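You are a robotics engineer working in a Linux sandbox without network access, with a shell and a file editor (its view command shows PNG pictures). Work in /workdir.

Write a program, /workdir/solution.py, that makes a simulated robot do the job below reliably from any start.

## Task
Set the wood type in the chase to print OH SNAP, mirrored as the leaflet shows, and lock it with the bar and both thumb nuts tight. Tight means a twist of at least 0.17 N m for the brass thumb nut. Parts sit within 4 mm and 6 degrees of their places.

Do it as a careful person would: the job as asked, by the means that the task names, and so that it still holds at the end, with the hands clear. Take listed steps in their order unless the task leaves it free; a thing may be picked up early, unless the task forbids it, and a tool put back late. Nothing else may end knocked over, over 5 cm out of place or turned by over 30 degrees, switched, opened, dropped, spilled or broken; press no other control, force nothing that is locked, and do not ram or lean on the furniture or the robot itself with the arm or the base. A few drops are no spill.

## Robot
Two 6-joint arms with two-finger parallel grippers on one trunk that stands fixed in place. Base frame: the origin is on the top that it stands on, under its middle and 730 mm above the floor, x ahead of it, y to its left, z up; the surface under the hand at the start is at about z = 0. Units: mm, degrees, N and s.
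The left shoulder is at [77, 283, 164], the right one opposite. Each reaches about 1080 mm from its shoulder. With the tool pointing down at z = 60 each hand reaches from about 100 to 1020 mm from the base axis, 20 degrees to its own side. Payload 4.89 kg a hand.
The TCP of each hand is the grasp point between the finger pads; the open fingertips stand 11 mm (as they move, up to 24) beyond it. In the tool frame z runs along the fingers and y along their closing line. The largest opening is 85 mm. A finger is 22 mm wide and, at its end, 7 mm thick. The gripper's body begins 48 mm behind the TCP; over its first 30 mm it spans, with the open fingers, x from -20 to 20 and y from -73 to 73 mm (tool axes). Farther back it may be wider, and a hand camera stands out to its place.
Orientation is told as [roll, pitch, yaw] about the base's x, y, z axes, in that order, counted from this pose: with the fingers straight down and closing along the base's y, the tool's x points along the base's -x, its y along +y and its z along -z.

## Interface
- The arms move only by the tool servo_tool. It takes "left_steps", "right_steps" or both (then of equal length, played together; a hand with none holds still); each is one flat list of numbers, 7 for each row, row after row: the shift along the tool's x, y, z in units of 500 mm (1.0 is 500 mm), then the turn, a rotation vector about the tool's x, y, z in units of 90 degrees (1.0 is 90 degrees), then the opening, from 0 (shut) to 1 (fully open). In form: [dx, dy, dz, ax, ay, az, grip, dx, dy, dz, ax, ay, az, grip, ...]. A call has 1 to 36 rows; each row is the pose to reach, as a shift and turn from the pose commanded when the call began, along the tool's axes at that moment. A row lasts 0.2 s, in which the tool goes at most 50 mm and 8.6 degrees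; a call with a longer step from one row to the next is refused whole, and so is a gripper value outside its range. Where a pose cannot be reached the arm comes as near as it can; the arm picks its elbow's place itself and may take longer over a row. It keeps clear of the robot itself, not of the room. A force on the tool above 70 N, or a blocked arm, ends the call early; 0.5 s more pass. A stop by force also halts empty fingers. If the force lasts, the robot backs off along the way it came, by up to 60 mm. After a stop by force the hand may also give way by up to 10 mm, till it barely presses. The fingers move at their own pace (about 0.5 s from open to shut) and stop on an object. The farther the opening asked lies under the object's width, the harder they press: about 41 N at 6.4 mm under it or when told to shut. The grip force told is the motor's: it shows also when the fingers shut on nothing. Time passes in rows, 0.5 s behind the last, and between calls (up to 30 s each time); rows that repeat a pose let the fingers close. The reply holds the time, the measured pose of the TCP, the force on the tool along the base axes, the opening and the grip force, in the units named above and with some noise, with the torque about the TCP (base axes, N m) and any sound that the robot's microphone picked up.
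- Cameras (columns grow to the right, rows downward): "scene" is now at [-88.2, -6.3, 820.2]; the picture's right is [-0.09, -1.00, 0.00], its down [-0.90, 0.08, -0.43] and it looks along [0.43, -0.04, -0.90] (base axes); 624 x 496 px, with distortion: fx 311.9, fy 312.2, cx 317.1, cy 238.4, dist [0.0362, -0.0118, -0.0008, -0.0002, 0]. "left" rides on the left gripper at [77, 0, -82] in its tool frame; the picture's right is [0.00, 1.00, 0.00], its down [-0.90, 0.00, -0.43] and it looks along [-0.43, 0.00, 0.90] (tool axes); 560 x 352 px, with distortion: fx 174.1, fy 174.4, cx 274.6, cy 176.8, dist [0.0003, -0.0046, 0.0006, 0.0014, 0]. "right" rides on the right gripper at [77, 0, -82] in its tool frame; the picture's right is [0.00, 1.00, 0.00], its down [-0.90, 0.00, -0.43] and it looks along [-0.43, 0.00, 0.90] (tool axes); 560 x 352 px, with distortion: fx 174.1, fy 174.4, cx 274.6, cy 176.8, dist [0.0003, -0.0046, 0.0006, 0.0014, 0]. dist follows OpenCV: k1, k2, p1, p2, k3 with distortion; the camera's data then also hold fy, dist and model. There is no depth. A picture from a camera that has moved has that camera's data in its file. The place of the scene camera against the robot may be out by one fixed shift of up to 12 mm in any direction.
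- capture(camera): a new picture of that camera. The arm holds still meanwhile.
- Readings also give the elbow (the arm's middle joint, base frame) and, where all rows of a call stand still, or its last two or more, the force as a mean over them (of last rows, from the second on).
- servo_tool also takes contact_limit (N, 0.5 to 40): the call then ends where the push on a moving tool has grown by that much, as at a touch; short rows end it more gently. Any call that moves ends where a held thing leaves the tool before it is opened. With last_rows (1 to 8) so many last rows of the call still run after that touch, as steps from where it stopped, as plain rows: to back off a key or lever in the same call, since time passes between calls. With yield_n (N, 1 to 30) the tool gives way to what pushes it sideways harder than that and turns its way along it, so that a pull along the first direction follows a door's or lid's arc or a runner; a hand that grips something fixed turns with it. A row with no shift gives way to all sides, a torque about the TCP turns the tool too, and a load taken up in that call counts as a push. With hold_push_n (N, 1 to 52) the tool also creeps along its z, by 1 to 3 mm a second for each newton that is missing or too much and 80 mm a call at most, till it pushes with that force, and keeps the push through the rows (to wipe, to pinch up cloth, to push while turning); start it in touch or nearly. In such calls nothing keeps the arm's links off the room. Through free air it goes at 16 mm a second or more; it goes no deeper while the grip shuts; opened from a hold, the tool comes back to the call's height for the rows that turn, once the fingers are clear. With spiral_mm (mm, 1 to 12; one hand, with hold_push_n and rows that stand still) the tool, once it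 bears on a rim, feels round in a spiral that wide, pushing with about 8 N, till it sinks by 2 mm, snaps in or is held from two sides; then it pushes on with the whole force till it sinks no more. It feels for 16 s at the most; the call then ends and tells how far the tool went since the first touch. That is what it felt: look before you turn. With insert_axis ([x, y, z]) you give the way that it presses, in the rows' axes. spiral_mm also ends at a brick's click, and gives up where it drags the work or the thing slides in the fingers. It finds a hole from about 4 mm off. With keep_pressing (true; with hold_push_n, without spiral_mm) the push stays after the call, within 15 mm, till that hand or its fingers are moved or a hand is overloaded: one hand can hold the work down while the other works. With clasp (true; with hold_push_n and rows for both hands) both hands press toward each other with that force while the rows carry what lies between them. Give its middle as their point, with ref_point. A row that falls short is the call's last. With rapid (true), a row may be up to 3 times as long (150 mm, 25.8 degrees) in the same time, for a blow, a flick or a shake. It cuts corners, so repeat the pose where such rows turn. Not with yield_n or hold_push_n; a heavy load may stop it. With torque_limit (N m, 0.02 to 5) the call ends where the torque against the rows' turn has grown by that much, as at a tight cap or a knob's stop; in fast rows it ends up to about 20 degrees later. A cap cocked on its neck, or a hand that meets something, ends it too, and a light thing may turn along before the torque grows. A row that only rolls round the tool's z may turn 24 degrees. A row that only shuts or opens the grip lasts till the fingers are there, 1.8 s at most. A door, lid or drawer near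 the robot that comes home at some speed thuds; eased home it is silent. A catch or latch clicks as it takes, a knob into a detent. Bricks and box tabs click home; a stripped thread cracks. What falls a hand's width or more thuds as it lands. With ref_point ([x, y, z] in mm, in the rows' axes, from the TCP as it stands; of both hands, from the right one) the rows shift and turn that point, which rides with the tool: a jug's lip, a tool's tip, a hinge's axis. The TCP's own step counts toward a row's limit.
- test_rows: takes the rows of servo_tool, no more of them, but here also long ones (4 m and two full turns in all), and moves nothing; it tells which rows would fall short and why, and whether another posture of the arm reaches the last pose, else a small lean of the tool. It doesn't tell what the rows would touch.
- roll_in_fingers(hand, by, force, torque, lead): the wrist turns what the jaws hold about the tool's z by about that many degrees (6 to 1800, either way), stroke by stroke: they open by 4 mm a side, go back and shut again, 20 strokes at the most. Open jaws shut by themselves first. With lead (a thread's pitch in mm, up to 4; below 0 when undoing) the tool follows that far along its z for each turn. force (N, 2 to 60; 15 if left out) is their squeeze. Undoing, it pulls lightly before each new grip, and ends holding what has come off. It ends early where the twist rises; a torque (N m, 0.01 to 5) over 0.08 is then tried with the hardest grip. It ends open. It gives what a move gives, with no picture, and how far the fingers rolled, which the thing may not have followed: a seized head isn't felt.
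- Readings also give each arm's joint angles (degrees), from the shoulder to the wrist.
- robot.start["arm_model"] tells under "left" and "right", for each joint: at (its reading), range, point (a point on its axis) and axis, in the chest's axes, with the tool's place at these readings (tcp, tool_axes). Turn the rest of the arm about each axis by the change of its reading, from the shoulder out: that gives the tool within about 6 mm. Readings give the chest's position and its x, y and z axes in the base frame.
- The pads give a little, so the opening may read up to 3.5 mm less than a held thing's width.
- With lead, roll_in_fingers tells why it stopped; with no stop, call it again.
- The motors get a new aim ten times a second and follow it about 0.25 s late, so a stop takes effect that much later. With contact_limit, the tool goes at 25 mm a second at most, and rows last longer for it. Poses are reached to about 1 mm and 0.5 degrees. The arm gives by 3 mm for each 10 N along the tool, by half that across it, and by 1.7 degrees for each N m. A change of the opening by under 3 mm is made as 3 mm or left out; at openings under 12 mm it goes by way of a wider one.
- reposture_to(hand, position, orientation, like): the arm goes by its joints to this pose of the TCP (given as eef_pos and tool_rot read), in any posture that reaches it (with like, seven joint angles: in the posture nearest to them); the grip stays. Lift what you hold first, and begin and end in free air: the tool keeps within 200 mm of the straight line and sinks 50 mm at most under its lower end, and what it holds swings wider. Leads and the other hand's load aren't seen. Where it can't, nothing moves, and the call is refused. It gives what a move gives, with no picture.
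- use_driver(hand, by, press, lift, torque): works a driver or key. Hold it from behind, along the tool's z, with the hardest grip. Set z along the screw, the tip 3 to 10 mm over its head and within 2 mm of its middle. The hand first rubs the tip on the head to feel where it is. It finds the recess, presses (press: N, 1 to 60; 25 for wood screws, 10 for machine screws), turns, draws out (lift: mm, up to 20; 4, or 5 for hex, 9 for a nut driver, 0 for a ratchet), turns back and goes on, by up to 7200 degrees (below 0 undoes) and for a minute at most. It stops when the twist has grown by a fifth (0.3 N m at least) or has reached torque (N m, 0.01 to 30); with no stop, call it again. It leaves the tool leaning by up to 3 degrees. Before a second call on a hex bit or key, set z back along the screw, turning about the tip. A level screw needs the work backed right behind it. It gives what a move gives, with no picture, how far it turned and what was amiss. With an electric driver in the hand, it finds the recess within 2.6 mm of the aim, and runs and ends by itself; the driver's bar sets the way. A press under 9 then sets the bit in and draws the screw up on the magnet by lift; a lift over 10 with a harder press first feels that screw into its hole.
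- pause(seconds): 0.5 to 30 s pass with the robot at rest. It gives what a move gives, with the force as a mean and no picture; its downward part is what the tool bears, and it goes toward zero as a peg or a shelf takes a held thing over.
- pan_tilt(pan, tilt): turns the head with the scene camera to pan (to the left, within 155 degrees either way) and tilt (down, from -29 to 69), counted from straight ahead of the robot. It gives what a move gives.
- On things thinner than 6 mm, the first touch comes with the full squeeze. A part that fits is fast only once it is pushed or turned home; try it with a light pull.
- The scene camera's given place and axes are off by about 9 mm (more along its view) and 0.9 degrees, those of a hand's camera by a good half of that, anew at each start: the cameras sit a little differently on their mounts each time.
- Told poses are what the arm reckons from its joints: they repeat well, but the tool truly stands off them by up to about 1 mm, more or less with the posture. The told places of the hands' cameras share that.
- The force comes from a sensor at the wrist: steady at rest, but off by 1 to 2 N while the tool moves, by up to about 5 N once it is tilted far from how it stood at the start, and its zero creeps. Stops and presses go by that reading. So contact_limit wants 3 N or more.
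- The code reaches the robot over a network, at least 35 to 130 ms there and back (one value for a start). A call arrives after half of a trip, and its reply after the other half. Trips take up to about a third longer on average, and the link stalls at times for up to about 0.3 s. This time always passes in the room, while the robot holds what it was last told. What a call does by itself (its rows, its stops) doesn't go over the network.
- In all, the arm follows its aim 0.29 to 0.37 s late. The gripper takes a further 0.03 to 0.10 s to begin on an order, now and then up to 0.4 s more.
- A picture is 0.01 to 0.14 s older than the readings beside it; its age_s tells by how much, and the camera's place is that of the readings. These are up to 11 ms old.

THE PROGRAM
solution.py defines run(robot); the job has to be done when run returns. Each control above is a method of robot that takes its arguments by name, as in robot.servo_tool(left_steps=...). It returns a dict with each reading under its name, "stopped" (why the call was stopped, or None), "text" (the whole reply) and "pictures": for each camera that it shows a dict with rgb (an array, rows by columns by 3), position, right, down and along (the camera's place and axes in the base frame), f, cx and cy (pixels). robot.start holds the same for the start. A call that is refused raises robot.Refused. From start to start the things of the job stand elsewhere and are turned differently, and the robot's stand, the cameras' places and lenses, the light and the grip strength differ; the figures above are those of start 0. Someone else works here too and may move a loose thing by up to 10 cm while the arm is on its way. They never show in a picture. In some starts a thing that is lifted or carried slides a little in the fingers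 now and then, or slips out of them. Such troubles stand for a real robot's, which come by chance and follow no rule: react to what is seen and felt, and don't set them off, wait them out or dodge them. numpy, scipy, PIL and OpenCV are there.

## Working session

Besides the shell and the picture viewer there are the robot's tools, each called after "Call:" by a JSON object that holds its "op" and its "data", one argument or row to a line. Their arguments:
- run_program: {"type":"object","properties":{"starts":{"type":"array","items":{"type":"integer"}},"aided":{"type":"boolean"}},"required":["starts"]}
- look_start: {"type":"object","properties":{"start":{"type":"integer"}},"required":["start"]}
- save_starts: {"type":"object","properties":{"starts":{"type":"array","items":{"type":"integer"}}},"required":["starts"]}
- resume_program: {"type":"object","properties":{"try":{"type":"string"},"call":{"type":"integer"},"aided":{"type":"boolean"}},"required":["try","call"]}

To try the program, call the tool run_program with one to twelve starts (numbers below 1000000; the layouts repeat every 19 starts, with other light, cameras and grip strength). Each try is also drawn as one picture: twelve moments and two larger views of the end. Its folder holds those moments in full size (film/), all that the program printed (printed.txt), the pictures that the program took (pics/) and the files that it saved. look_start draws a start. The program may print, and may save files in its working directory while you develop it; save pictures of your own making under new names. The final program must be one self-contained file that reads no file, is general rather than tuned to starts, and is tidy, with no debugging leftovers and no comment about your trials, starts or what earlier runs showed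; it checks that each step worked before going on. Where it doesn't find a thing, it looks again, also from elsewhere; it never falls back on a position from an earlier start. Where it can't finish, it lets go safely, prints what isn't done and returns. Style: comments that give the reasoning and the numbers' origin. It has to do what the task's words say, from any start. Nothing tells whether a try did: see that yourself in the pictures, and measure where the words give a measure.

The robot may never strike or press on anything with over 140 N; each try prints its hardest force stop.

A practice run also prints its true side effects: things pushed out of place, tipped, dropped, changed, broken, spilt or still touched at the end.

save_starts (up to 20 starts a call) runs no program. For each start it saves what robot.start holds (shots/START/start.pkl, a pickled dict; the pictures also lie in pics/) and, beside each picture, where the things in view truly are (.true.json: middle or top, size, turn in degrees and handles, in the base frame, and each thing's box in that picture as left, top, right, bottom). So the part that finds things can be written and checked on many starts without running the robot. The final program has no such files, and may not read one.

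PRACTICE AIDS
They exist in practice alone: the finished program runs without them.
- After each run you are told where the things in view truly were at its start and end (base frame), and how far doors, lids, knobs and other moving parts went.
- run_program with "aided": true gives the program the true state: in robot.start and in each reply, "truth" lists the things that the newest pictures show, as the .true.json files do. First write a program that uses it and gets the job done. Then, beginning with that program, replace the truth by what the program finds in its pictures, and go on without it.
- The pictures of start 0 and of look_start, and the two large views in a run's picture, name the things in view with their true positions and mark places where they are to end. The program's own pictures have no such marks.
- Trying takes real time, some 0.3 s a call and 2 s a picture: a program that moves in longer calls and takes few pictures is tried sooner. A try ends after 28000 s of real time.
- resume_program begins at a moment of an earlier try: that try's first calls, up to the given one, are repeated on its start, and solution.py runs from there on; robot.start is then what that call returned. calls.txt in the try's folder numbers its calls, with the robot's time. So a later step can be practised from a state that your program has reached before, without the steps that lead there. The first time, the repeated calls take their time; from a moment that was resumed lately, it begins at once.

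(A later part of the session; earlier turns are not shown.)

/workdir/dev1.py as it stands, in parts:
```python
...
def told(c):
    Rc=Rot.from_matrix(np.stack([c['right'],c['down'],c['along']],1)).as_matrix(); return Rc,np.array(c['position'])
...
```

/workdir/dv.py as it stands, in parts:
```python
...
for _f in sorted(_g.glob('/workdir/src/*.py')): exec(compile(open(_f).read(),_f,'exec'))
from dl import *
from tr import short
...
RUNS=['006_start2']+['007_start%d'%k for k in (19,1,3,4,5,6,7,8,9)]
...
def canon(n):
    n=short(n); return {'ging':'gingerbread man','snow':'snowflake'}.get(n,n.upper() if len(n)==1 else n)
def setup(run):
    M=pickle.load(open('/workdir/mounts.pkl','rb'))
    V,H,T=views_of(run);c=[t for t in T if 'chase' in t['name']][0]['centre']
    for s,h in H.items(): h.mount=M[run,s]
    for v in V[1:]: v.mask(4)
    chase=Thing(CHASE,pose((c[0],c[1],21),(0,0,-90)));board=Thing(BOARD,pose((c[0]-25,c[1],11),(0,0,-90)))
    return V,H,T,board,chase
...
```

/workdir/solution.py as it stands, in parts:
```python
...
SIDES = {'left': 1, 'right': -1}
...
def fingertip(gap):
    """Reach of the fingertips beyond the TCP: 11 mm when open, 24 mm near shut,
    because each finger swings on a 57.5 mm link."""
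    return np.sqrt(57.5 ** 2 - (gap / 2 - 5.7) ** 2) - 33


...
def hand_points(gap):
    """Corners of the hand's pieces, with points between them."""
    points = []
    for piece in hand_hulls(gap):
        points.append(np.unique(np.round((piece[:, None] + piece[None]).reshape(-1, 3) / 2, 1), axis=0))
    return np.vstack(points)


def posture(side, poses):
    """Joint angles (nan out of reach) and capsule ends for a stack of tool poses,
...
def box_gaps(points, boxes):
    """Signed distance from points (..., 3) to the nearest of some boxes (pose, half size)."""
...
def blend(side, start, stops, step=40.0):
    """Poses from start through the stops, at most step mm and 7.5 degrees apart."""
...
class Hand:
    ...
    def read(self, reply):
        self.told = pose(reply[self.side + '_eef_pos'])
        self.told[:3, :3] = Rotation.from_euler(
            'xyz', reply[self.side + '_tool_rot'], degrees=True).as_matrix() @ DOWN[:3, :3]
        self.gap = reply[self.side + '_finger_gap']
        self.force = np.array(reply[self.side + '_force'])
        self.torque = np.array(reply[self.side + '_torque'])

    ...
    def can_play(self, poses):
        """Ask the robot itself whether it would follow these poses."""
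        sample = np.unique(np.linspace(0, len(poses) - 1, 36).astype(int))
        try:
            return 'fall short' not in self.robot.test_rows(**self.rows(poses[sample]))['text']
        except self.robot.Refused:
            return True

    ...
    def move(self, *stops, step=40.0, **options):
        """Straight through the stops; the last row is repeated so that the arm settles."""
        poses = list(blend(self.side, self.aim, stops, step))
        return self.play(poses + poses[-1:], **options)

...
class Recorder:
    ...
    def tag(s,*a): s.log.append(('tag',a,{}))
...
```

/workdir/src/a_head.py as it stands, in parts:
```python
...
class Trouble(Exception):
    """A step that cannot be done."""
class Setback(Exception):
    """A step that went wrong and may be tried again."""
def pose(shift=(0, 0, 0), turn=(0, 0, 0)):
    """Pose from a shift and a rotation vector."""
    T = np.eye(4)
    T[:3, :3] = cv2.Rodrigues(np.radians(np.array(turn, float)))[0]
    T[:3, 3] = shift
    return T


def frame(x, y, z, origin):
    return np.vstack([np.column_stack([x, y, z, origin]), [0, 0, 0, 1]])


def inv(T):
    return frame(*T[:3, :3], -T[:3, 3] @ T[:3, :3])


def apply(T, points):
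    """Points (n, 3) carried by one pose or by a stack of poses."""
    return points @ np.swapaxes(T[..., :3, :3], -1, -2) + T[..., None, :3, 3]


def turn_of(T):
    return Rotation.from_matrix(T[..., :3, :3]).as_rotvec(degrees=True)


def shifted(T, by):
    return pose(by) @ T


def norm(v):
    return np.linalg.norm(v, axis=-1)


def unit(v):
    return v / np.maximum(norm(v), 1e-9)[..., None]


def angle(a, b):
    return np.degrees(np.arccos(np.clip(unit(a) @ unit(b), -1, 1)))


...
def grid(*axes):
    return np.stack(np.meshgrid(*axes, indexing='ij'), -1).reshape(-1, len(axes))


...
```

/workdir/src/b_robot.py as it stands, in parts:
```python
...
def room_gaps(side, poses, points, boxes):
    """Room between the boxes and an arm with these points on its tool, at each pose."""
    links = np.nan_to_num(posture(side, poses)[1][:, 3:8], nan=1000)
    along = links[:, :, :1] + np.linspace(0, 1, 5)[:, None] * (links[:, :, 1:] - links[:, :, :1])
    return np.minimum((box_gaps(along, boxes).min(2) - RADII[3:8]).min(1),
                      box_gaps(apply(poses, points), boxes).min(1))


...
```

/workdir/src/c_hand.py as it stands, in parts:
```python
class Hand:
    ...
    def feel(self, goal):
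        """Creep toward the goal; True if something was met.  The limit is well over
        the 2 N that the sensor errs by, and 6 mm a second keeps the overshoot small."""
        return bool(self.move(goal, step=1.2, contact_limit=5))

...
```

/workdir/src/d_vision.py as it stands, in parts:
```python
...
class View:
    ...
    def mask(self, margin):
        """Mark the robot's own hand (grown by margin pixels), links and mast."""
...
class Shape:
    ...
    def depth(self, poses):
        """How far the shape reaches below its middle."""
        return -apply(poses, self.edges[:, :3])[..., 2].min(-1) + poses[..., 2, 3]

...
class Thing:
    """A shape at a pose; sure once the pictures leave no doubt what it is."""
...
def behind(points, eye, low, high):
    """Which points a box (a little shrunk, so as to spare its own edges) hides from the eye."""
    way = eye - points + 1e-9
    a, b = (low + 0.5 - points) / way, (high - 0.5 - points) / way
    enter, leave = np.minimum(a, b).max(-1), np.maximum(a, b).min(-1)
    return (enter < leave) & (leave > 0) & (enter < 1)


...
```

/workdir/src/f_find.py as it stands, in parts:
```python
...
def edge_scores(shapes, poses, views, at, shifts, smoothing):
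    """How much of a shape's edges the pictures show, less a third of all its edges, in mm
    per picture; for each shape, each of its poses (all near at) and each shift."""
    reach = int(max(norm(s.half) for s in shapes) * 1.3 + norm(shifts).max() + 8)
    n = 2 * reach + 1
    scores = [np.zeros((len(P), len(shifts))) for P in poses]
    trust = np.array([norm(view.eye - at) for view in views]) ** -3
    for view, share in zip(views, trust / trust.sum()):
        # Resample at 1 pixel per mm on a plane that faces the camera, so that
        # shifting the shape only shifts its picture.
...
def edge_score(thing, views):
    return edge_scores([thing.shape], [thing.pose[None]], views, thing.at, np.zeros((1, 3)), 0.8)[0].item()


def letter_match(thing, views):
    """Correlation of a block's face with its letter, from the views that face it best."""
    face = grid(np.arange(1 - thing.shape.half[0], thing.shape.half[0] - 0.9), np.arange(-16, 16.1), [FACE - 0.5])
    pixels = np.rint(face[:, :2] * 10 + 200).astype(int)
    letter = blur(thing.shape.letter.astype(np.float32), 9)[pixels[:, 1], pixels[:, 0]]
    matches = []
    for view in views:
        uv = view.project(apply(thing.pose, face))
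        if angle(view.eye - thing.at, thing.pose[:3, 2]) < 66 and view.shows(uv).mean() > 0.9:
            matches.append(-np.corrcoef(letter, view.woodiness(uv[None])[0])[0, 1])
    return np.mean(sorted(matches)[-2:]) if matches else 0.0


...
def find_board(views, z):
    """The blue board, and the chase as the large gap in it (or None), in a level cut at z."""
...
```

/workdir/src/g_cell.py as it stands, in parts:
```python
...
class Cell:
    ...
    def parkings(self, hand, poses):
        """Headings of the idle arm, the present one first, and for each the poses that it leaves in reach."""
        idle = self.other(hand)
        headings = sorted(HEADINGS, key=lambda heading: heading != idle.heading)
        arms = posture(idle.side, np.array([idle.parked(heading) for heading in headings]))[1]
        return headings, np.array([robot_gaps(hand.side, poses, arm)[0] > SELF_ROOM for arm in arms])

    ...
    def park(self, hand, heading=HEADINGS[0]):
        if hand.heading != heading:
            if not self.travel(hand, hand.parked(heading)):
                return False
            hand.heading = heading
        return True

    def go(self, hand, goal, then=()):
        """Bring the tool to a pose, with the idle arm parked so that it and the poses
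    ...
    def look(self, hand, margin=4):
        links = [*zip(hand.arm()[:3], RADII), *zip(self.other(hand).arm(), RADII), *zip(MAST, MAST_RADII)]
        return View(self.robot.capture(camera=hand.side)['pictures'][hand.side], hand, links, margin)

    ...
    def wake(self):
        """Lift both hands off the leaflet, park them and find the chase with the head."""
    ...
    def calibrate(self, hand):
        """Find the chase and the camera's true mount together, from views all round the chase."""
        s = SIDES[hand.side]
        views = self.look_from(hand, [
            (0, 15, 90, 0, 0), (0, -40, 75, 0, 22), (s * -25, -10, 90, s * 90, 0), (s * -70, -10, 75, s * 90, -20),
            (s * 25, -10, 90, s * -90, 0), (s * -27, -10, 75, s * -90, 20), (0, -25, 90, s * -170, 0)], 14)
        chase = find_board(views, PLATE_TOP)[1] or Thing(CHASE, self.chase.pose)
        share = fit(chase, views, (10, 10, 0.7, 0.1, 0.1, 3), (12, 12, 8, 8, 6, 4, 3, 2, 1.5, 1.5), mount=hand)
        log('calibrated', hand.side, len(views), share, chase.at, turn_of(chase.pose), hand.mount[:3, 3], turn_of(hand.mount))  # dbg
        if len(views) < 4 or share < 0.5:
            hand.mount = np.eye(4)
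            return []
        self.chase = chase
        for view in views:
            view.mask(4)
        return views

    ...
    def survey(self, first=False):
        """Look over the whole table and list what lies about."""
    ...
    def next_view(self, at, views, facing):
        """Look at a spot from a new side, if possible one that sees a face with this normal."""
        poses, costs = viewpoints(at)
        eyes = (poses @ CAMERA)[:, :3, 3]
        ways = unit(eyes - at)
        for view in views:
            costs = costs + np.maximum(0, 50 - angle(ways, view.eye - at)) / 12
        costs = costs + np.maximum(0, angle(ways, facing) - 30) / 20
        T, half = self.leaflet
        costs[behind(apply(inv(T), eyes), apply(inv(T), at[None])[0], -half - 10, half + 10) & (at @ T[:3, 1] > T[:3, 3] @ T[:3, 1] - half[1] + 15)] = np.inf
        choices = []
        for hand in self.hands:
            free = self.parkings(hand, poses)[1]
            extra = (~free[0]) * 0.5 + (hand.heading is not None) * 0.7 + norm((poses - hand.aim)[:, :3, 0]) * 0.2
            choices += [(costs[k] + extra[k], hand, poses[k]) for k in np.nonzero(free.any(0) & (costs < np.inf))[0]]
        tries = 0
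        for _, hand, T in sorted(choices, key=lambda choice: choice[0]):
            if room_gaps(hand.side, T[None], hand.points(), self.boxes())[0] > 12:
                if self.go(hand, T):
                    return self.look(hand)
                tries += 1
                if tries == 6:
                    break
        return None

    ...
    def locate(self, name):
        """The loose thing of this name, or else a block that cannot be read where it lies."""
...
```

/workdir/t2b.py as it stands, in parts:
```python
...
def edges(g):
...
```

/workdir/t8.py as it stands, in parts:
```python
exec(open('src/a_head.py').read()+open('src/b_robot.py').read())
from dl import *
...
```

```bash
cd /workdir; python - <<'E'
s=open('src/g_cell.py').read()
a=s.index("            (0, 15, 90, 0, 0)");b=s.index("        chase = find_board(views, PLATE_TOP)")
s=s[:a]+'''            (0, 15, 80, 0, 0), (0, 20, 75, 0, 22), (s * -25, -10, 80, s * 90, 0), (s * -15, -10, 90, s * 90, -20),
            (s * 25, -10, 80, s * -90, 0), (s * 27, -10, 75, s * -90, 20), (0, -25, 80, s * -160, 0)], 14)
'''+s[b:]
s=s.replace('''        T, half = self.leaflet
        costs[behind(apply(inv(T), eyes), apply(inv(T), at[None])[0], -half - 10, half + 10) & (at @ T[:3, 1] > T[:3, 3] @ T[:3, 1] - half[1] + 15)] = np.inf
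''','''        sight_lines = at + np.linspace(0.2, 1, 9)[:, None, None] * (eyes - at)
        costs[box_gaps(sight_lines, [self.leaflet]).min(0) < 8] = np.inf
''')
open('src/g_cell.py','w').write(s)
s=open('src/a_head.py').read()
s=s.replace("unit(a) @ unit(b), -1","(unit(a) * unit(b)).sum(-1), -1")
open('src/a_head.py','w').write(s)
s=open('src/f_find.py').read()
s=s.replace('''def letter_match''','''def nudge(thing, views, shifts, turns):
    """Give a thing the best of some small shifts and turns, as a start for a close fit."""
    poses = np.array([pose(thing.at, turn) @ shifted(thing.pose, -thing.at) for turn in turns])
    scores = edge_scores([thing.shape], [poses], views, thing.at, shifts, 1.2)[0]
    scores -= norm(shifts) + norm(turns)[:, None] / 2      # in doubt, stay put
    k, j = np.unravel_index(scores.argmax(), scores.shape)
    thing.pose = shifted(poses[k], shifts[j])


def letter_match''')
open('src/f_find.py','w').write(s)
E
cat > src/h_job.py <<'E'
# ------------------------------------------------------------------- the work

HOVER = 42                                 # the hand waits this far back from a grip
STEEPEST = 57                              # greatest lean of the tool
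# How far past a part's middle the fingertips reach when it is set.  On a block they
# stay 13 mm over its foot, just clear of rails and spacer; on the bar they hold the
# upper half, because the type behind it stops them while the bar is high on the studs.
PAST = {'spacer': 3.5, 'bar': 0.0, 'nut': 2.5, **dict.fromkeys(TYPE, -1.5)}
# The 22 mm fingers keep to the free side of a block, off its neighbour.
ASIDE_OF = {**dict.fromkeys(TYPE, -1.5), 'snowflake': 0, '!': -5}
TIGHT = 0.17


def twins(thing):
    """The poses of a thing that cannot be told apart."""
    turns = range(0, 360, 30) if thing.name == 'nut' else (0, 180) if thing.name in HALF_TURN_ALIKE else (0,)
    return [thing.pose @ pose(turn=turn * Z) for turn in turns]


def grip_pose(shape, closing, approach, along, past):
    """The tool's pose in a part's axes."""
    width = 2 * shape.half @ np.abs(closing)
    return frame(np.cross(closing, approach), closing, approach, along * X + approach * (past - fingertip(width)))


def width_in(shape, grip):
    return 2 * shape.half @ np.abs(grip[:3, 1])


def setting_grips(shape):
    """(cost, grip) for the grips from above in which a part can go into the chase."""
    offsets = (0, -12, 12) if shape.half[0] > 30 else (0,)
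    return [(abs(x), grip_pose(shape, s * Y, -Z, x + ASIDE_OF.get(shape.name, 0), PAST[shape.name]))
            for s in (1, -1) for x in offsets]


def all_grips(shape):
    """(cost, grip) across any pair of faces, from any side, deep or shallow."""
    long = shape.half[0] > 30
    for closing in (Y, -Y, Z, -Z, X, -X)[:6 if shape.name in TYPE else 4]:
        on_letter = shape.name in TYPE and closing[2] != 0
        for turn in range(0, 360, 15):
            approach = pose(turn=turn * closing)[:3, :3] @ (-Y if closing[2] else -Z)
            top = np.abs(approach) @ np.minimum(shape.half, 12 if shape.name == 'nut' else 17)
            for past, x in itertools.product((3.5, 0, -4), (0, -20, 20, -40, 40) if long else (0,)):
                if top + past > 6 and not (long and abs(approach[0]) > 0.6):
                    yield 40 * on_letter + 2 * (3.5 - past) + abs(x) / 2, grip_pose(shape, closing, approach, x, past)


def ways_to_rest(shape):
    """(cost, turn) for setting a part aside: upright if the grip allows.  A strip that stands on
    its side cannot be turned flat in one grip; let go 38 degrees short of flat, it falls flat."""
    if shape.name in TYPE:
        return [(0, 0 * X), (80, 90 * X), (80, -90 * X), (80, 90 * Y), (80, -90 * Y), (160, 180 * X)]
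    return [(cost, (flat + s * turn) * X) for cost, turn in ((0, 0), (40, 38), (80, 90))
            for flat in (0, 180) for s in (1, -1)]


class Job(Cell):
    """Picks the parts and sets them."""

    def opening_for(self, hand, thing, T, width):
        """The widest of a few openings with which the hand can come in to a pose, or None."""
        way = np.array([T @ pose(-back * Z) for back in (0, 10, 25, HOVER)])
        boxes = self.boxes(but=thing)
        if room_gaps(hand.side, way[:1], hand_points(round(width)), boxes)[0] > 1:
            for spare, room in ((18, 5), (12, 1.5), (8, 1.5)):
                points = hand_points(round(width + spare))
                sides = room_gaps(hand.side, way, points + [0, 0, 1.5 - room], boxes).min()
                if sides > room - 0.5 and room_gaps(hand.side, way, points, boxes).min() > 1:
                    return width + spare
        return None

    def in_reach(self, hand, poses):
        """Which of some grip poses, with their waiting poses, a hand can reach."""
        free = self.parkings(hand, np.vstack([poses, poses @ pose(-HOVER * Z)]))[1]
        return (free[:, :len(poses)] & free[:, len(poses):]).any(0)

    def pick_choices(self, thing, grips):
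        """Go through (cost, pose of the thing, grip, ...) cheapest first, with each hand that can take it."""
        poses = np.array([grip[1] @ grip[2] for grip in grips]).reshape(-1, 4, 4)
        ranked = []
        for hand in self.hands if len(poses) else ():
            far = -SIDES[hand.side] * (thing.at[1] - self.chase.at[1]) / 20 + 3 * (hand.heading is not None)
            turned = np.abs(np.nan_to_num(posture(hand.side, poses)[0][:, 5])) / 30
            ranked += [(grips[k][0] + far + turned[k], k, hand) for k in np.nonzero(self.in_reach(hand, poses))[0]]
        for _, k, hand in sorted(ranked, key=lambda choice: choice[0]):
            opening = self.opening_for(hand, thing, poses[k], width_in(thing.shape, grips[k][2]))
            if opening:
                yield (hand, opening, *grips[k][1:])

    def free_spots(self, thing):
        """Places on the board with room round them, the roomiest and nearest first."""
        spots = apply(self.board.pose, grid(range(-300, 301, 20), range(-90, 91, 20), [12]))
        room = box_gaps(spots, self.boxes(but=thing)[2:])
        return spots[np.argsort(norm(spots - thing.at) / 30 - room)[:24:3]]

    def aside_pose(self, hand, thing, grip, turn):
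        """A tool pose in which a thing so gripped rests on a free spot, turned as asked; or None."""
        boxes, body = self.boxes(but=thing), thing.shape.edges[:, :3]
        width = round(width_in(thing.shape, grip))
        rests = np.array([pose(spot, yaw * Z) @ pose(turn=turn)
                          for spot in self.free_spots(thing) for yaw in range(0, 360, 30)])
        rests[:, 2, 3] = BOARD_TOP + thing.shape.depth(rests)
        rests = rests[(box_gaps(apply(rests, body), boxes[2:]).min(1) > 20) & self.in_reach(hand, rests @ grip)]
        for rest in rests:
            for drop in (0, 2.5, 5):       # a leaning hand may need to let go a little above the board
                T = shifted(rest, drop * Z) @ grip
                way = np.array([T, shifted(T, 20 * Z), T @ pose(-HOVER * Z)])
                if (min(room_gaps(hand.side, way, hand_points(g), boxes[:2]).min() for g in (width, width + 10)) > 1
                        and room_gaps(hand.side, way, hand_points(width + 10), boxes[2:]).min() > 10):
                    return T
        return None

    def fetch(self, thing, place):
        """Pick a thing up.  Returns the hand if it can go straight to its place; else
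        sets it aside on the board, where it is easier to take, and returns None."""
        goal = self.chase.pose @ place
        grips = [(cost, T, grip) for T in twins(thing) for cost, grip in setting_grips(thing.shape)
                 if thing.sure and angle(T[:3, 2], Z) < 45]
        for hand, opening, T, grip in itertools.islice(self.pick_choices(thing, grips), 6):
            if self.in_reach(hand, (goal @ grip)[None])[0] and self.pick(hand, thing, T, grip, opening):
                return hand
        grips = []
        for T, (cost, grip) in itertools.product(twins(thing)[:6 if thing.name == 'nut' else 1], all_grips(thing.shape)):
            if angle((T @ grip)[:3, 2], -Z) < STEEPEST and abs((T @ grip)[2, 1]) < 0.6:
                for rest_cost, turn in ways_to_rest(thing.shape):
                    leans = angle(np.array([T[:3], pose(turn=turn)[:3]]) @ grip[:, 2], -Z)
                    if leans[1] < STEEPEST:
                        grips.append((cost + rest_cost + (leans ** 2).sum() / 150, T, grip, turn))
        tries = 0
        for hand, opening, T, grip, turn in itertools.islice(self.pick_choices(thing, grips), 60):
            if self.aside_pose(hand, thing, grip, turn) is not None:
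                log('aside', thing.name, hand.side, turn, 'lean', angle((T @ grip)[:3, 2], -Z))  # dbg
                if self.pick(hand, thing, T, grip, opening):
                    self.set_aside(hand, turn)
                    return None
                tries += 1
                if tries == 8:
                    break
        thing.sure = thing.inspected = False
        raise Setback('no grip on the %s was found' % thing.name)

    def pick(self, hand, thing, T, grip, opening):
        """Take a last look from just above, grip and lift.  False if the hand cannot get there."""
        if not self.go(hand, T @ grip @ pose(-HOVER * Z), [T @ grip]):
            return False
        if not hand.can_play(blend(hand.side, hand.aim, [T @ grip], 10)):
            return False
        hand.grip(opening)
        views = [self.look(hand)]
        thing.pose = T
        nudge(thing, views, grid(range(-8, 9, 2), range(-8, 9, 2), [0]), np.outer((-6, -3, 0, 3, 6), Z))
        share = fit(thing, views, (3, 3, 0.5, 0.7, 0.7, 3), (3, 2, 1.5, 1.5), self.boxes(but=thing)[3:])
        thing.score = edge_score(thing, views)
        thing.share, thing.match, thing.lead = share, letter_match(thing, views) if thing.name in TYPE else 1, 0  # dbg
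        report('hover ' + hand.side, thing)  # dbg
        if share < 0.3 or thing.score < 20:
            thing.pose, thing.sure, thing.inspected = T, False, False
            raise Setback('the %s is not where it was' % thing.name)
        goal, width = thing.pose @ grip, width_in(thing.shape, grip)
        if hand.move(goal @ pose(-22 * Z)) or hand.move(goal, step=2.5, contact_limit=6):
            if norm(hand.aim[:3, 3] - goal[:3, 3]) > 2.5:
                thing.sure = thing.inspected = False
                raise Setback('the fingers met something beside the %s' % thing.name)
        hand.grip(width - 10)
        log('gripped', hand.gap, width, hand.force)  # dbg
        # The pads give up to 3.5 mm; an unread block may be of another width than thought.
        if not -4.5 < hand.gap - width < 1.5 + 4 * (not thing.sure):
            thing.sure = thing.inspected = False
            hand.grip(opening)
            raise Setback('the %s was not gripped' % thing.name)
        self.loose.remove(thing)
        hand.held, hand.grasp = thing, inv(hand.told) @ thing.pose
        # The jaws have centred it and turned it square to them.
        squared = inv(grip)[:3, :3].T @ Y
        hand.grasp = pose(hand.grasp[:3, 3] * [1, 0, 1], np.degrees(np.cross(hand.grasp[:3, :3] @ squared, Y))) @ shifted(
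            hand.grasp, -hand.grasp[:3, 3])
        if hand.move(hand.aim @ pose(-HOVER * Z), step=12):
            raise Setback('the %s did not come up' % thing.name)
        log('lifted', hand.gap, hand.force, hand.torque)  # dbg
        return True

    def sight(self, hand):
        """Measure how the part sits in the fingers, where it may have slid or swung."""
        thing, axes = hand.held, hand.told[:3, :3]
        if hand.gap < width_in(thing.shape, inv(hand.grasp)) - 7:
            raise Setback('the %s slipped out' % thing.name)
        views = [self.look(hand, 0)]
        thing.pose = hand.told @ hand.grasp
        nudge(thing, views, np.outer(range(-9, 10), axes[:, 0]), np.outer(range(-18, 19, 3), axes[:, 1]))
        share = fit(thing, views, (3, 0.3, 1.2, 0.2, 3, 0.2), (3, 2, 1.5, 1.5, 1.5), axes=axes)
        was = hand.grasp  # dbg
        hand.grasp = inv(hand.told) @ thing.pose
        log('in hand', thing.name, 'share', share, 'shift', hand.grasp[:3, 3] - was[:3, 3], 'turn', turn_of(hand.grasp @ inv(was)), 'told-aim', (hand.told - hand.aim)[:3, 3])  # dbg
        return views

    def let_go(self, hand, spare=9):
        """Open and draw back along the fingers; the thing is listed as loose and unchecked."""
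        thing = hand.held
        thing.pose, thing.sure, thing.inspected = hand.told @ hand.grasp, False, False
        hand.held = None
        hand.grip(width_in(thing.shape, inv(hand.grasp)) + spare)
        self.loose.append(thing)
        hand.move(hand.aim @ pose(-HOVER * Z), step=8)
        return thing

    def set_aside(self, hand, turn=None):
        """Put the held thing down on a free spot of the board."""
        thing = hand.held
        self.sight(hand)
        turns = [rest for _, rest in ways_to_rest(thing.shape)]
        for rest in ([] if turn is None else [turn]) + turns:
            grip = inv(hand.grasp)
            steep = angle(pose(turn=rest)[:3, :3] @ grip[:3, 2], -Z) < STEEPEST + 8
            T = self.aside_pose(hand, thing, grip, rest) if steep else None
            if T is not None and self.go(hand, shifted(T, 35 * Z), [T]):
                hand.move(shifted(T, 12 * Z), step=8, contact_limit=8)
                hand.feel(shifted(T, -0.5 * Z))
                self.let_go(hand, 10)
                return
        raise Trouble('there is no room to put the %s down' % thing.name)

    def seat(self, hand, place):
        """Lower the held part into its place; where it meets something, look again and shift a little."""
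        thing = hand.held
        name, foot = thing.name, place[2, 3] - thing.shape.half[2]
        rise = (RAIL if name == 'spacer' else 2 * FACE) + 4 - foot      # clears all that is round it
        # A block comes down with room to spare and is then slid up to its neighbours.
        spare = np.zeros(3)
        if name in TYPE:
            spare[:2] = -1.8 * (name not in ('snowflake', '!')), -1.2 * (place[1, 3] < 0)

        def tool(shift):
            return self.chase.pose @ shifted(place, shift) @ inv(hand.grasp)

        def height():
            return (inv(self.chase.pose) @ hand.aim @ hand.grasp)[2, 3] - place[2, 3]

        if not self.go(hand, tool(spare + (rise + 4) * Z), [tool(spare)]):
            return False
        for shift in ((0, 0), (0, 0), (-0.7, 0), (0.7, 0), (0, -0.7), (0, 0.7)):
            hand.move(tool(spare + rise * Z))
            views = self.sight(hand)
            was = self.chase.pose  # dbg
            share = fit(self.chase, views, (1, 1, 0.2, 0.02, 0.02, 0.5), (3, 2, 1.5, 1.5),
                        [t.box() for t in self.fixed + [thing]])
            log('chase', share, (inv(was) @ self.chase.pose)[:3, 3], turn_of(inv(was) @ self.chase.pose)[2], 'grip', inv(hand.grasp)[:3, 3])  # dbg
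            if angle(tool(spare)[:3, 2], -Z) > 10:
                return False
            way = spare + [*shift, 0]
            tip = inv(self.chase.pose) @ tool(way) @ [0, 0, fingertip(hand.gap), 1]
            # The bar stops where the fingers would meet the type, the nut on the stud.
            low = {'bar': 2 * FACE + 0.7 - tip[2], 'nut': STUD_TOP - foot - 4, 'spacer': -1}.get(name, 1.2)
            hand.move(tool(way + (rise - 1.5) * Z))
            met = hand.feel(tool(way + low * Z))
            log('down', name, shift, 'met', met, 'height', height(), 'low', low, hand.force, 'off', (inv(self.chase.pose @ place) @ hand.told @ hand.grasp)[:3, 3] - way)  # dbg
            if name == 'nut' or height() < max(low, 0) + 1.5 + (name != 'bar'):
                if name in TYPE:
                    home = np.array([0, 0.4 * (place[1, 3] < 0), 0]) + (way - spare) * (spare == 0)
                    hand.move(tool(home + (height() + 0.5 * met) * Z), step=1)
                    hand.feel(tool(home - 1.2 * Z))
                    log('home', height(), hand.force)  # dbg
                return True
        hand.move(tool(spare + rise * Z))
        return False

    def screw(self, hand):
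        """Run the nut down the stud and tighten it."""
        for _ in range(4):
            reply = self.robot.roll_in_fingers(hand=hand.side, by=1800, force=15, torque=0.25, lead=1.0)
            hand.read(reply)
            hand.aim = hand.told
            log('roll', reply['text'], {k: v for k, v in reply.items() if 'roll' in k})  # dbg
            if reply['stopped']:
                break

    def check(self, hand, thing, place):
        """Look whether a thing that was let go sits in its place."""
        hand.grip(70)
        views = [self.look(hand)]
        thing.pose = self.chase.pose @ place
        share = fit(thing, views, (2, 2, 2, 1, 1, 2), (3, 2, 1.5, 1.5), [t.box() for t in self.fixed])
        off = inv(self.chase.pose @ place) @ thing.pose
        log('CHECK', thing.name, share, edge_score(thing, views), off[:3, 3], turn_of(off), letter_match(thing, views) if thing.name in TYPE else '')  # dbg
        return True

    def recover(self):
        """After a setback, free the hands and learn what has changed."""
        for hand in self.hands:
            if hand.held and hand.gap < width_in(hand.held.shape, inv(hand.grasp)) - 7:
                hand.held = None
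            if hand.held:
                hand.move(shifted(hand.aim, 30 * Z))
                self.set_aside(hand)
            elif hand.heading is None and hand.aim[2, 3] < 85:
                hand.move(hand.aim @ pose(-HOVER * Z), step=10)

    def set_part(self, name, place):
        for _ in range(12):
            try:
                self.recover()
                thing = self.locate(name)
                hand = self.fetch(thing, place)
                if hand and self.seat(hand, place):
                    mark('seated ' + name)  # dbg
                    if name == 'nut':
                        self.screw(hand)
                    self.let_go(hand)
                    if self.check(hand, thing, place):
                        self.loose.remove(thing)
                        thing.sure = True
                        self.fixed.append(thing)
                        return
            except Setback as setback:
                print('Trying again:', setback)
        raise Trouble('the %s could not be set' % name)


def run(robot):
    job = Job(robot)
    job.wake()
    job.survey(first=True)
    for name, place in STEPS:
        mark('step ' + name, job)  # dbg
        job.set_part(name, place)
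    for hand in job.hands:
        job.park(hand)
E
cat > dev_head.py <<'E'


# ---- dev only
import pickle as _pk, time as _time, traceback as _tb
np.set_printoptions(suppress=True,precision=2,linewidth=200)
_R=[None];_OUT=[]
def log(*a):
    s=' '.join(('%.2f'%x if isinstance(x,(float,np.floating)) else str(x)) for x in a)
    _OUT.append('[%d] %s'%(_R[0].n if _R[0] else 0,s))
    if _R[0] is None: print(_OUT[-1])
def _canon(n):
    for k in ('gingerbread man','snowflake','spacer','nut'):
        if k in n: return k
    if n=='locking bar': return 'bar'
    if n.startswith('excl'): return '!'
    return n.split()[1].upper() if n.startswith('letter') else n
def report(tag,t):
    if t is None: return log(tag,None)
    s=''
    if _R[0] is not None and _R[0].seen:
        x=min(_R[0].seen.values(),key=lambda x:norm(np.array(x['centre'])-t.at))
        s='| %s%s d %s tilt %d'%('' if _canon(x['name'])==t.name else 'WRONG ',_canon(x['name'])[:5],(np.array(x['centre'])-t.at).round(1),x['tilt'])
    log(tag,t.name[:5],t.at.round(),'tilt %d sure %d score %d lead %d share %.2f match %.2f'%(angle(t.pose[:3,2],Z),t.sure,t.score,t.lead,t.share,t.match),s)
def mark(tag,job=None):
    log('==',tag,'cpu %.0f'%_time.process_time())
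    if job and _R[0]: _R[0].states[_R[0].n]=_pk.dumps(_state(job))
def _state(job):
    th=lambda t:t and (t.name,t.pose,t.sure,t.inspected,t.score)
    return dict(board=job.board.pose,chase=job.chase.pose,leaflet=job.leaflet,loose=[th(t) for t in job.loose],fixed=[th(t) for t in job.fixed],
        hands=[dict(aim=h.aim,opening=h.opening,mount=h.mount,heading=h.heading,held=th(h.held),grasp=h.grasp) for h in job.hands])
def _restore(job,d):
    def th(x):
        if x is None: return None
        t=Thing(SHAPES[x[0]],np.array(x[1]));t.sure,t.inspected,t.score=x[2:];t.lead=t.share=t.match=0;return t
    job.board=Thing(BOARD,np.array(d['board']));job.chase=Thing(CHASE,np.array(d['chase']));job.leaflet=tuple(np.array(x) for x in d['leaflet'])
    job.loose=[th(x) for x in d['loose']];job.fixed=[th(x) for x in d['fixed']]
    for h,x in zip(job.hands,d['hands']):
        h.aim,h.opening,h.mount,h.heading,h.held=np.array(x['aim']),x['opening'],np.array(x['mount']),x['heading'],th(x['held']);h.grasp=None if x['grasp'] is None else np.array(x['grasp'])
class Recorder:
    def __init__(s,robot):
        s._r=robot; s.Refused=robot.Refused; s.start=robot.start; s.log=[('start',{},s._strip(robot.start))]; s.n=0; s.seen={}; s.states={}
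    def _strip(s,r):
        r=dict(r); r['pictures']={k:{a:b for a,b in v.items() if a!='rgb'} for k,v in r.get('pictures',{}).items()}; return r
    def __getattr__(s,name):
        f=getattr(s._r,name)
        def g(**kw):
            s.n+=1
            try: r=f(**kw)
            except s.Refused as e:
                s.log.append((name,kw,{'refused':str(e)})); log('REFUSED',name,str(e)[:150]); raise
            s.log.append((name,kw,s._strip(r)))
            t=r.get('truth') or []
            if isinstance(t,dict): t=sum((v if isinstance(v,list) else [] for v in t.values()),[])
            if name=='capture':
                for x in t:
                    if 'tilt' in x and x['size'][2]<30 and x['size'][0]<300: s.seen[x['name'],tuple(np.round(np.array(x['centre'])/20)) if 'nut' in x['name'] else 0]=x
            return r
        return g
_run=run
def run(robot):
    r=_R[0]=Recorder(robot)
    try: (globals().get('_resume') or _run)(r)
    except Exception: log(_tb.format_exc());print(_tb.format_exc()[-400:])
    finally:
        _pk.dump(r.log,open('log.pkl','wb'));_pk.dump(r.states,open('states.pkl','wb'));open('dbg.txt','w').write('\n'.join(_OUT)+'\n')
E
cat > build.sh <<'E'
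#!/bin/bash
# ./build.sh [final | extra.py]
cd /workdir
if [ "$1" = final ]; then cat src/*.py | grep -v '# dbg$' > solution.py
else cat src/*.py dev_head.py $1 > solution.py; fi
python -c "import ast;ast.parse(open('solution.py').read())"
E
chmod +x build.sh; ./build.sh
sed -i 's|^from dl import \*|exec(compile(open("/workdir/dev_head.py").read(),"dev_head","exec"))\nfrom dl import *|' dv.py
cat > t22.py <<'E'
from dv import *
for run in RUNS:
    V,H,T,board,chase=setup(run)
    v=V[0];v.links=v.links[:-3];v.mask(4)
    b,c=find_board([v],16);o=[run,(b.at-board.at).round(),turn_of(b.pose)[2].round(1),None if c is None else ((c.at-chase.at).round(),turn_of(c.pose)[2].round(1))]
    b,c=find_board([v for v in V if v.tag[0] in('cal','survey')],11);o+=[(b.at-board.at).round(1),turn_of(b.pose)[2].round(1)]
    for s,h in H.items():
        h.mount=np.eye(4);vs=[v for v in V if v.side==s and v.tag[0]=='cal'];[v.mask(14) for v in vs]
        b,c=find_board(vs,21);o.append(None if c is None else ((c.at-chase.at).round(),turn_of(c.pose)[2].round(1)))
    print(*o)
E
python t22.py | sed 's/np.float64//g; s/array//g'
```

```text
006_start2 [ 5. 38.  0.] -91.2 (([10., 33.,  0.]), (-90.0)) [-0.4 -0.6  0. ] -89.8 (([0., 0., 0.]), (-91.8)) (([ 1., -1.,  0.]), (-90.0))
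007_start19 [-9. 17.  0.] -88.5 (([-3., 18.,  0.]), (-88.6)) [0. 0. 0.] -90.0 (([-1.,  1.,  0.]), (-90.0)) (([2., 1., 0.]), (-88.8))
007_start1 [15. 45.  0.] -91.6 (([18.,  4.,  0.]), (-90.0)) [1. 0. 0.] -90.0 (([ 3., -0.,  0.]), (-88.0)) (([-0., -1.,  0.]), (-89.0))
007_start3 [  5. -62.   0.] -87.0 (([2., 2., 0.]), (-90.0)) [0. 1. 0.] -90.0 (([3., 1., 0.]), (-91.3)) (([ 0., -0.,  0.]), (-89.0))
007_start4 [-2.  9.  0.] -90.0 (([2., 8., 0.]), (-90.0)) [0. 0. 0.] -90.0 (([1., 1., 0.]), (-90.0)) (([2., 1., 0.]), (-90.0))
007_start5 [-22. -12.   0.] -89.6 (([-15., -10.,   0.]), (-90.0)) [0. 0. 0.] -90.0 (([1., 0., 0.]), (-88.8)) (([ 2., -0.,  0.]), (-91.0))
007_start6 [  6. -21.   0.] -90.7 (([ 12., -19.,   0.]), (-90.8)) [-1.  0.  0.] -90.0 (([ 2., -1.,  0.]), (-87.6)) (([-1.,  0.,  0.]), (-92.1))
007_start7 [ -3. -24.   0.] -88.4 (([  2., -24.,   0.]), (-90.0)) [0. 1. 0.] -90.0 (([1., 1., 0.]), (-90.0)) (([0., 0., 0.]), (-90.0))
007_start8 [-10.  -5.   0.] -89.3 (([-5., -4.,  0.]), (-90.0)) [-1.  0.  0.] -90.0 (([-1.,  1.,  0.]), (-91.0)) (([1., 0., 0.]), (-90.0))
007_start9 [1. 9. 0.] -90.0 (([ 6., -5.,  0.]), (-90.0)) [1. 0. 0.] -90.0 (([1., 0., 0.]), (-90.0)) (([ 0., -1.,  0.]), (-90.0))
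```

Call:
{"op": "run_program", "data": {
  "starts": [19],
  "aided": true
}}

```text
start 19: the program ran to its end; ended at 415 s after 870 calls; force stops 0; side effects: wt flake is still touched; picture: runs/008_start19/film.png
truly, at the start (base frame, mm): gingerbread man block middle [256.0, -369.0, 23.0], turned -141.0 degrees; letter o block middle [377.0, 221.0, 23.0], turned 159.0 degrees; letter h block middle [381.0, -437.0, 17.0], turned 167.0 degrees; snowflake block middle [242.0, 378.0, 17.0], turned -90.0 degrees; letter s block middle [475.0, -33.0, 23.0], turned -118.0 degrees; letter n block middle [204.0, 240.0, 23.0], turned -110.0 degrees; letter a block middle [366.0, 334.0, 23.0], turned -123.0 degrees; letter p block middle [193.0, -121.0, 23.0], turned -158.0 degrees; exclamation mark block middle [441.0, 161.0, 23.0], turned -122.0 degrees; line spacer middle [457.0, 288.0, 17.0], turned 111.0 degrees; locking bar middle [186.0, 14.0, 16.0], turned 68.0 degrees; brass thumb nut middle [337.0, -225.0, 16.0], turned 18.0 degrees; brass thumb nut middle [308.0, -434.0, 5.0], turned 111.0 degrees; wood type greeting leaflet middle [610.0, -30.0, 133.0], turned -90.0 degrees; printing chase middle [370.0, -30.0, 27.0], turned -90.0 degrees; letter e block middle [345.0, -280.0, 23.0], turned -83.0 degrees
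truly, at the end (base frame, mm): gingerbread man block middle [402.0, -73.0, 33.0], turned -90.0 degrees; letter o block middle [403.0, -45.0, 33.0], turned -90.0 degrees; letter h block middle [403.0, -18.0, 33.0], turned -90.0 degrees; snowflake block middle [253.0, 393.0, 54.0], turned -90.0 degrees; letter s block middle [475.0, -33.0, 23.0], turned -118.0 degrees; letter n block middle [204.0, 240.0, 23.0], turned -110.0 degrees; letter a block middle [366.0, 334.0, 23.0], turned -123.0 degrees; letter p block middle [193.0, -121.0, 23.0], turned -158.0 degrees; exclamation mark block middle [441.0, 161.0, 23.0], turned -122.0 degrees; line spacer middle [376.0, -30.0, 27.0], turned 90.0 degrees; locking bar middle [186.0, 14.0, 16.0], turned 68.0 degrees; brass thumb nut middle [337.0, -225.0, 16.0], turned 18.0 degrees; brass thumb nut middle [308.0, -434.0, 5.0], turned 111.0 degrees; letter t block middle [260.0, 215.0, 23.0], turned -96.0 degrees; teal baby t-shirt middle [148.0, -942.0, 21.0], its own corners (two of the hem, then the upper outer ends) [[87.0, -1021.0, 2.0], [137.0, -1006.0, 22.0], [241.0, -1021.0, 3.0], [111.0, -849.0, 1.0]], the middle of its top edge [235.0, -971.0, 8.0], 26% lying open; white tray middle [230.0, -630.0, 14.0], turned -90.0 degrees
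lace)
    ~~~~~~~~~~~~^^^^^^^^^^^^^
  File "solution.py", line 1530, in set_part
    hand = self.fetch(thing, place)
  File "solution.py", line 1362, in fetch
    self.set_aside(hand, turn)
    ~~~~~~~~~~~~~~^^^^^^^^^^^^
  File "solution.py", line 1448, in set_aside
    raise Trouble('there is no room to put the %s down' % thing.name)
<run_path>.Trouble: there is no room to put the snowflake down
```

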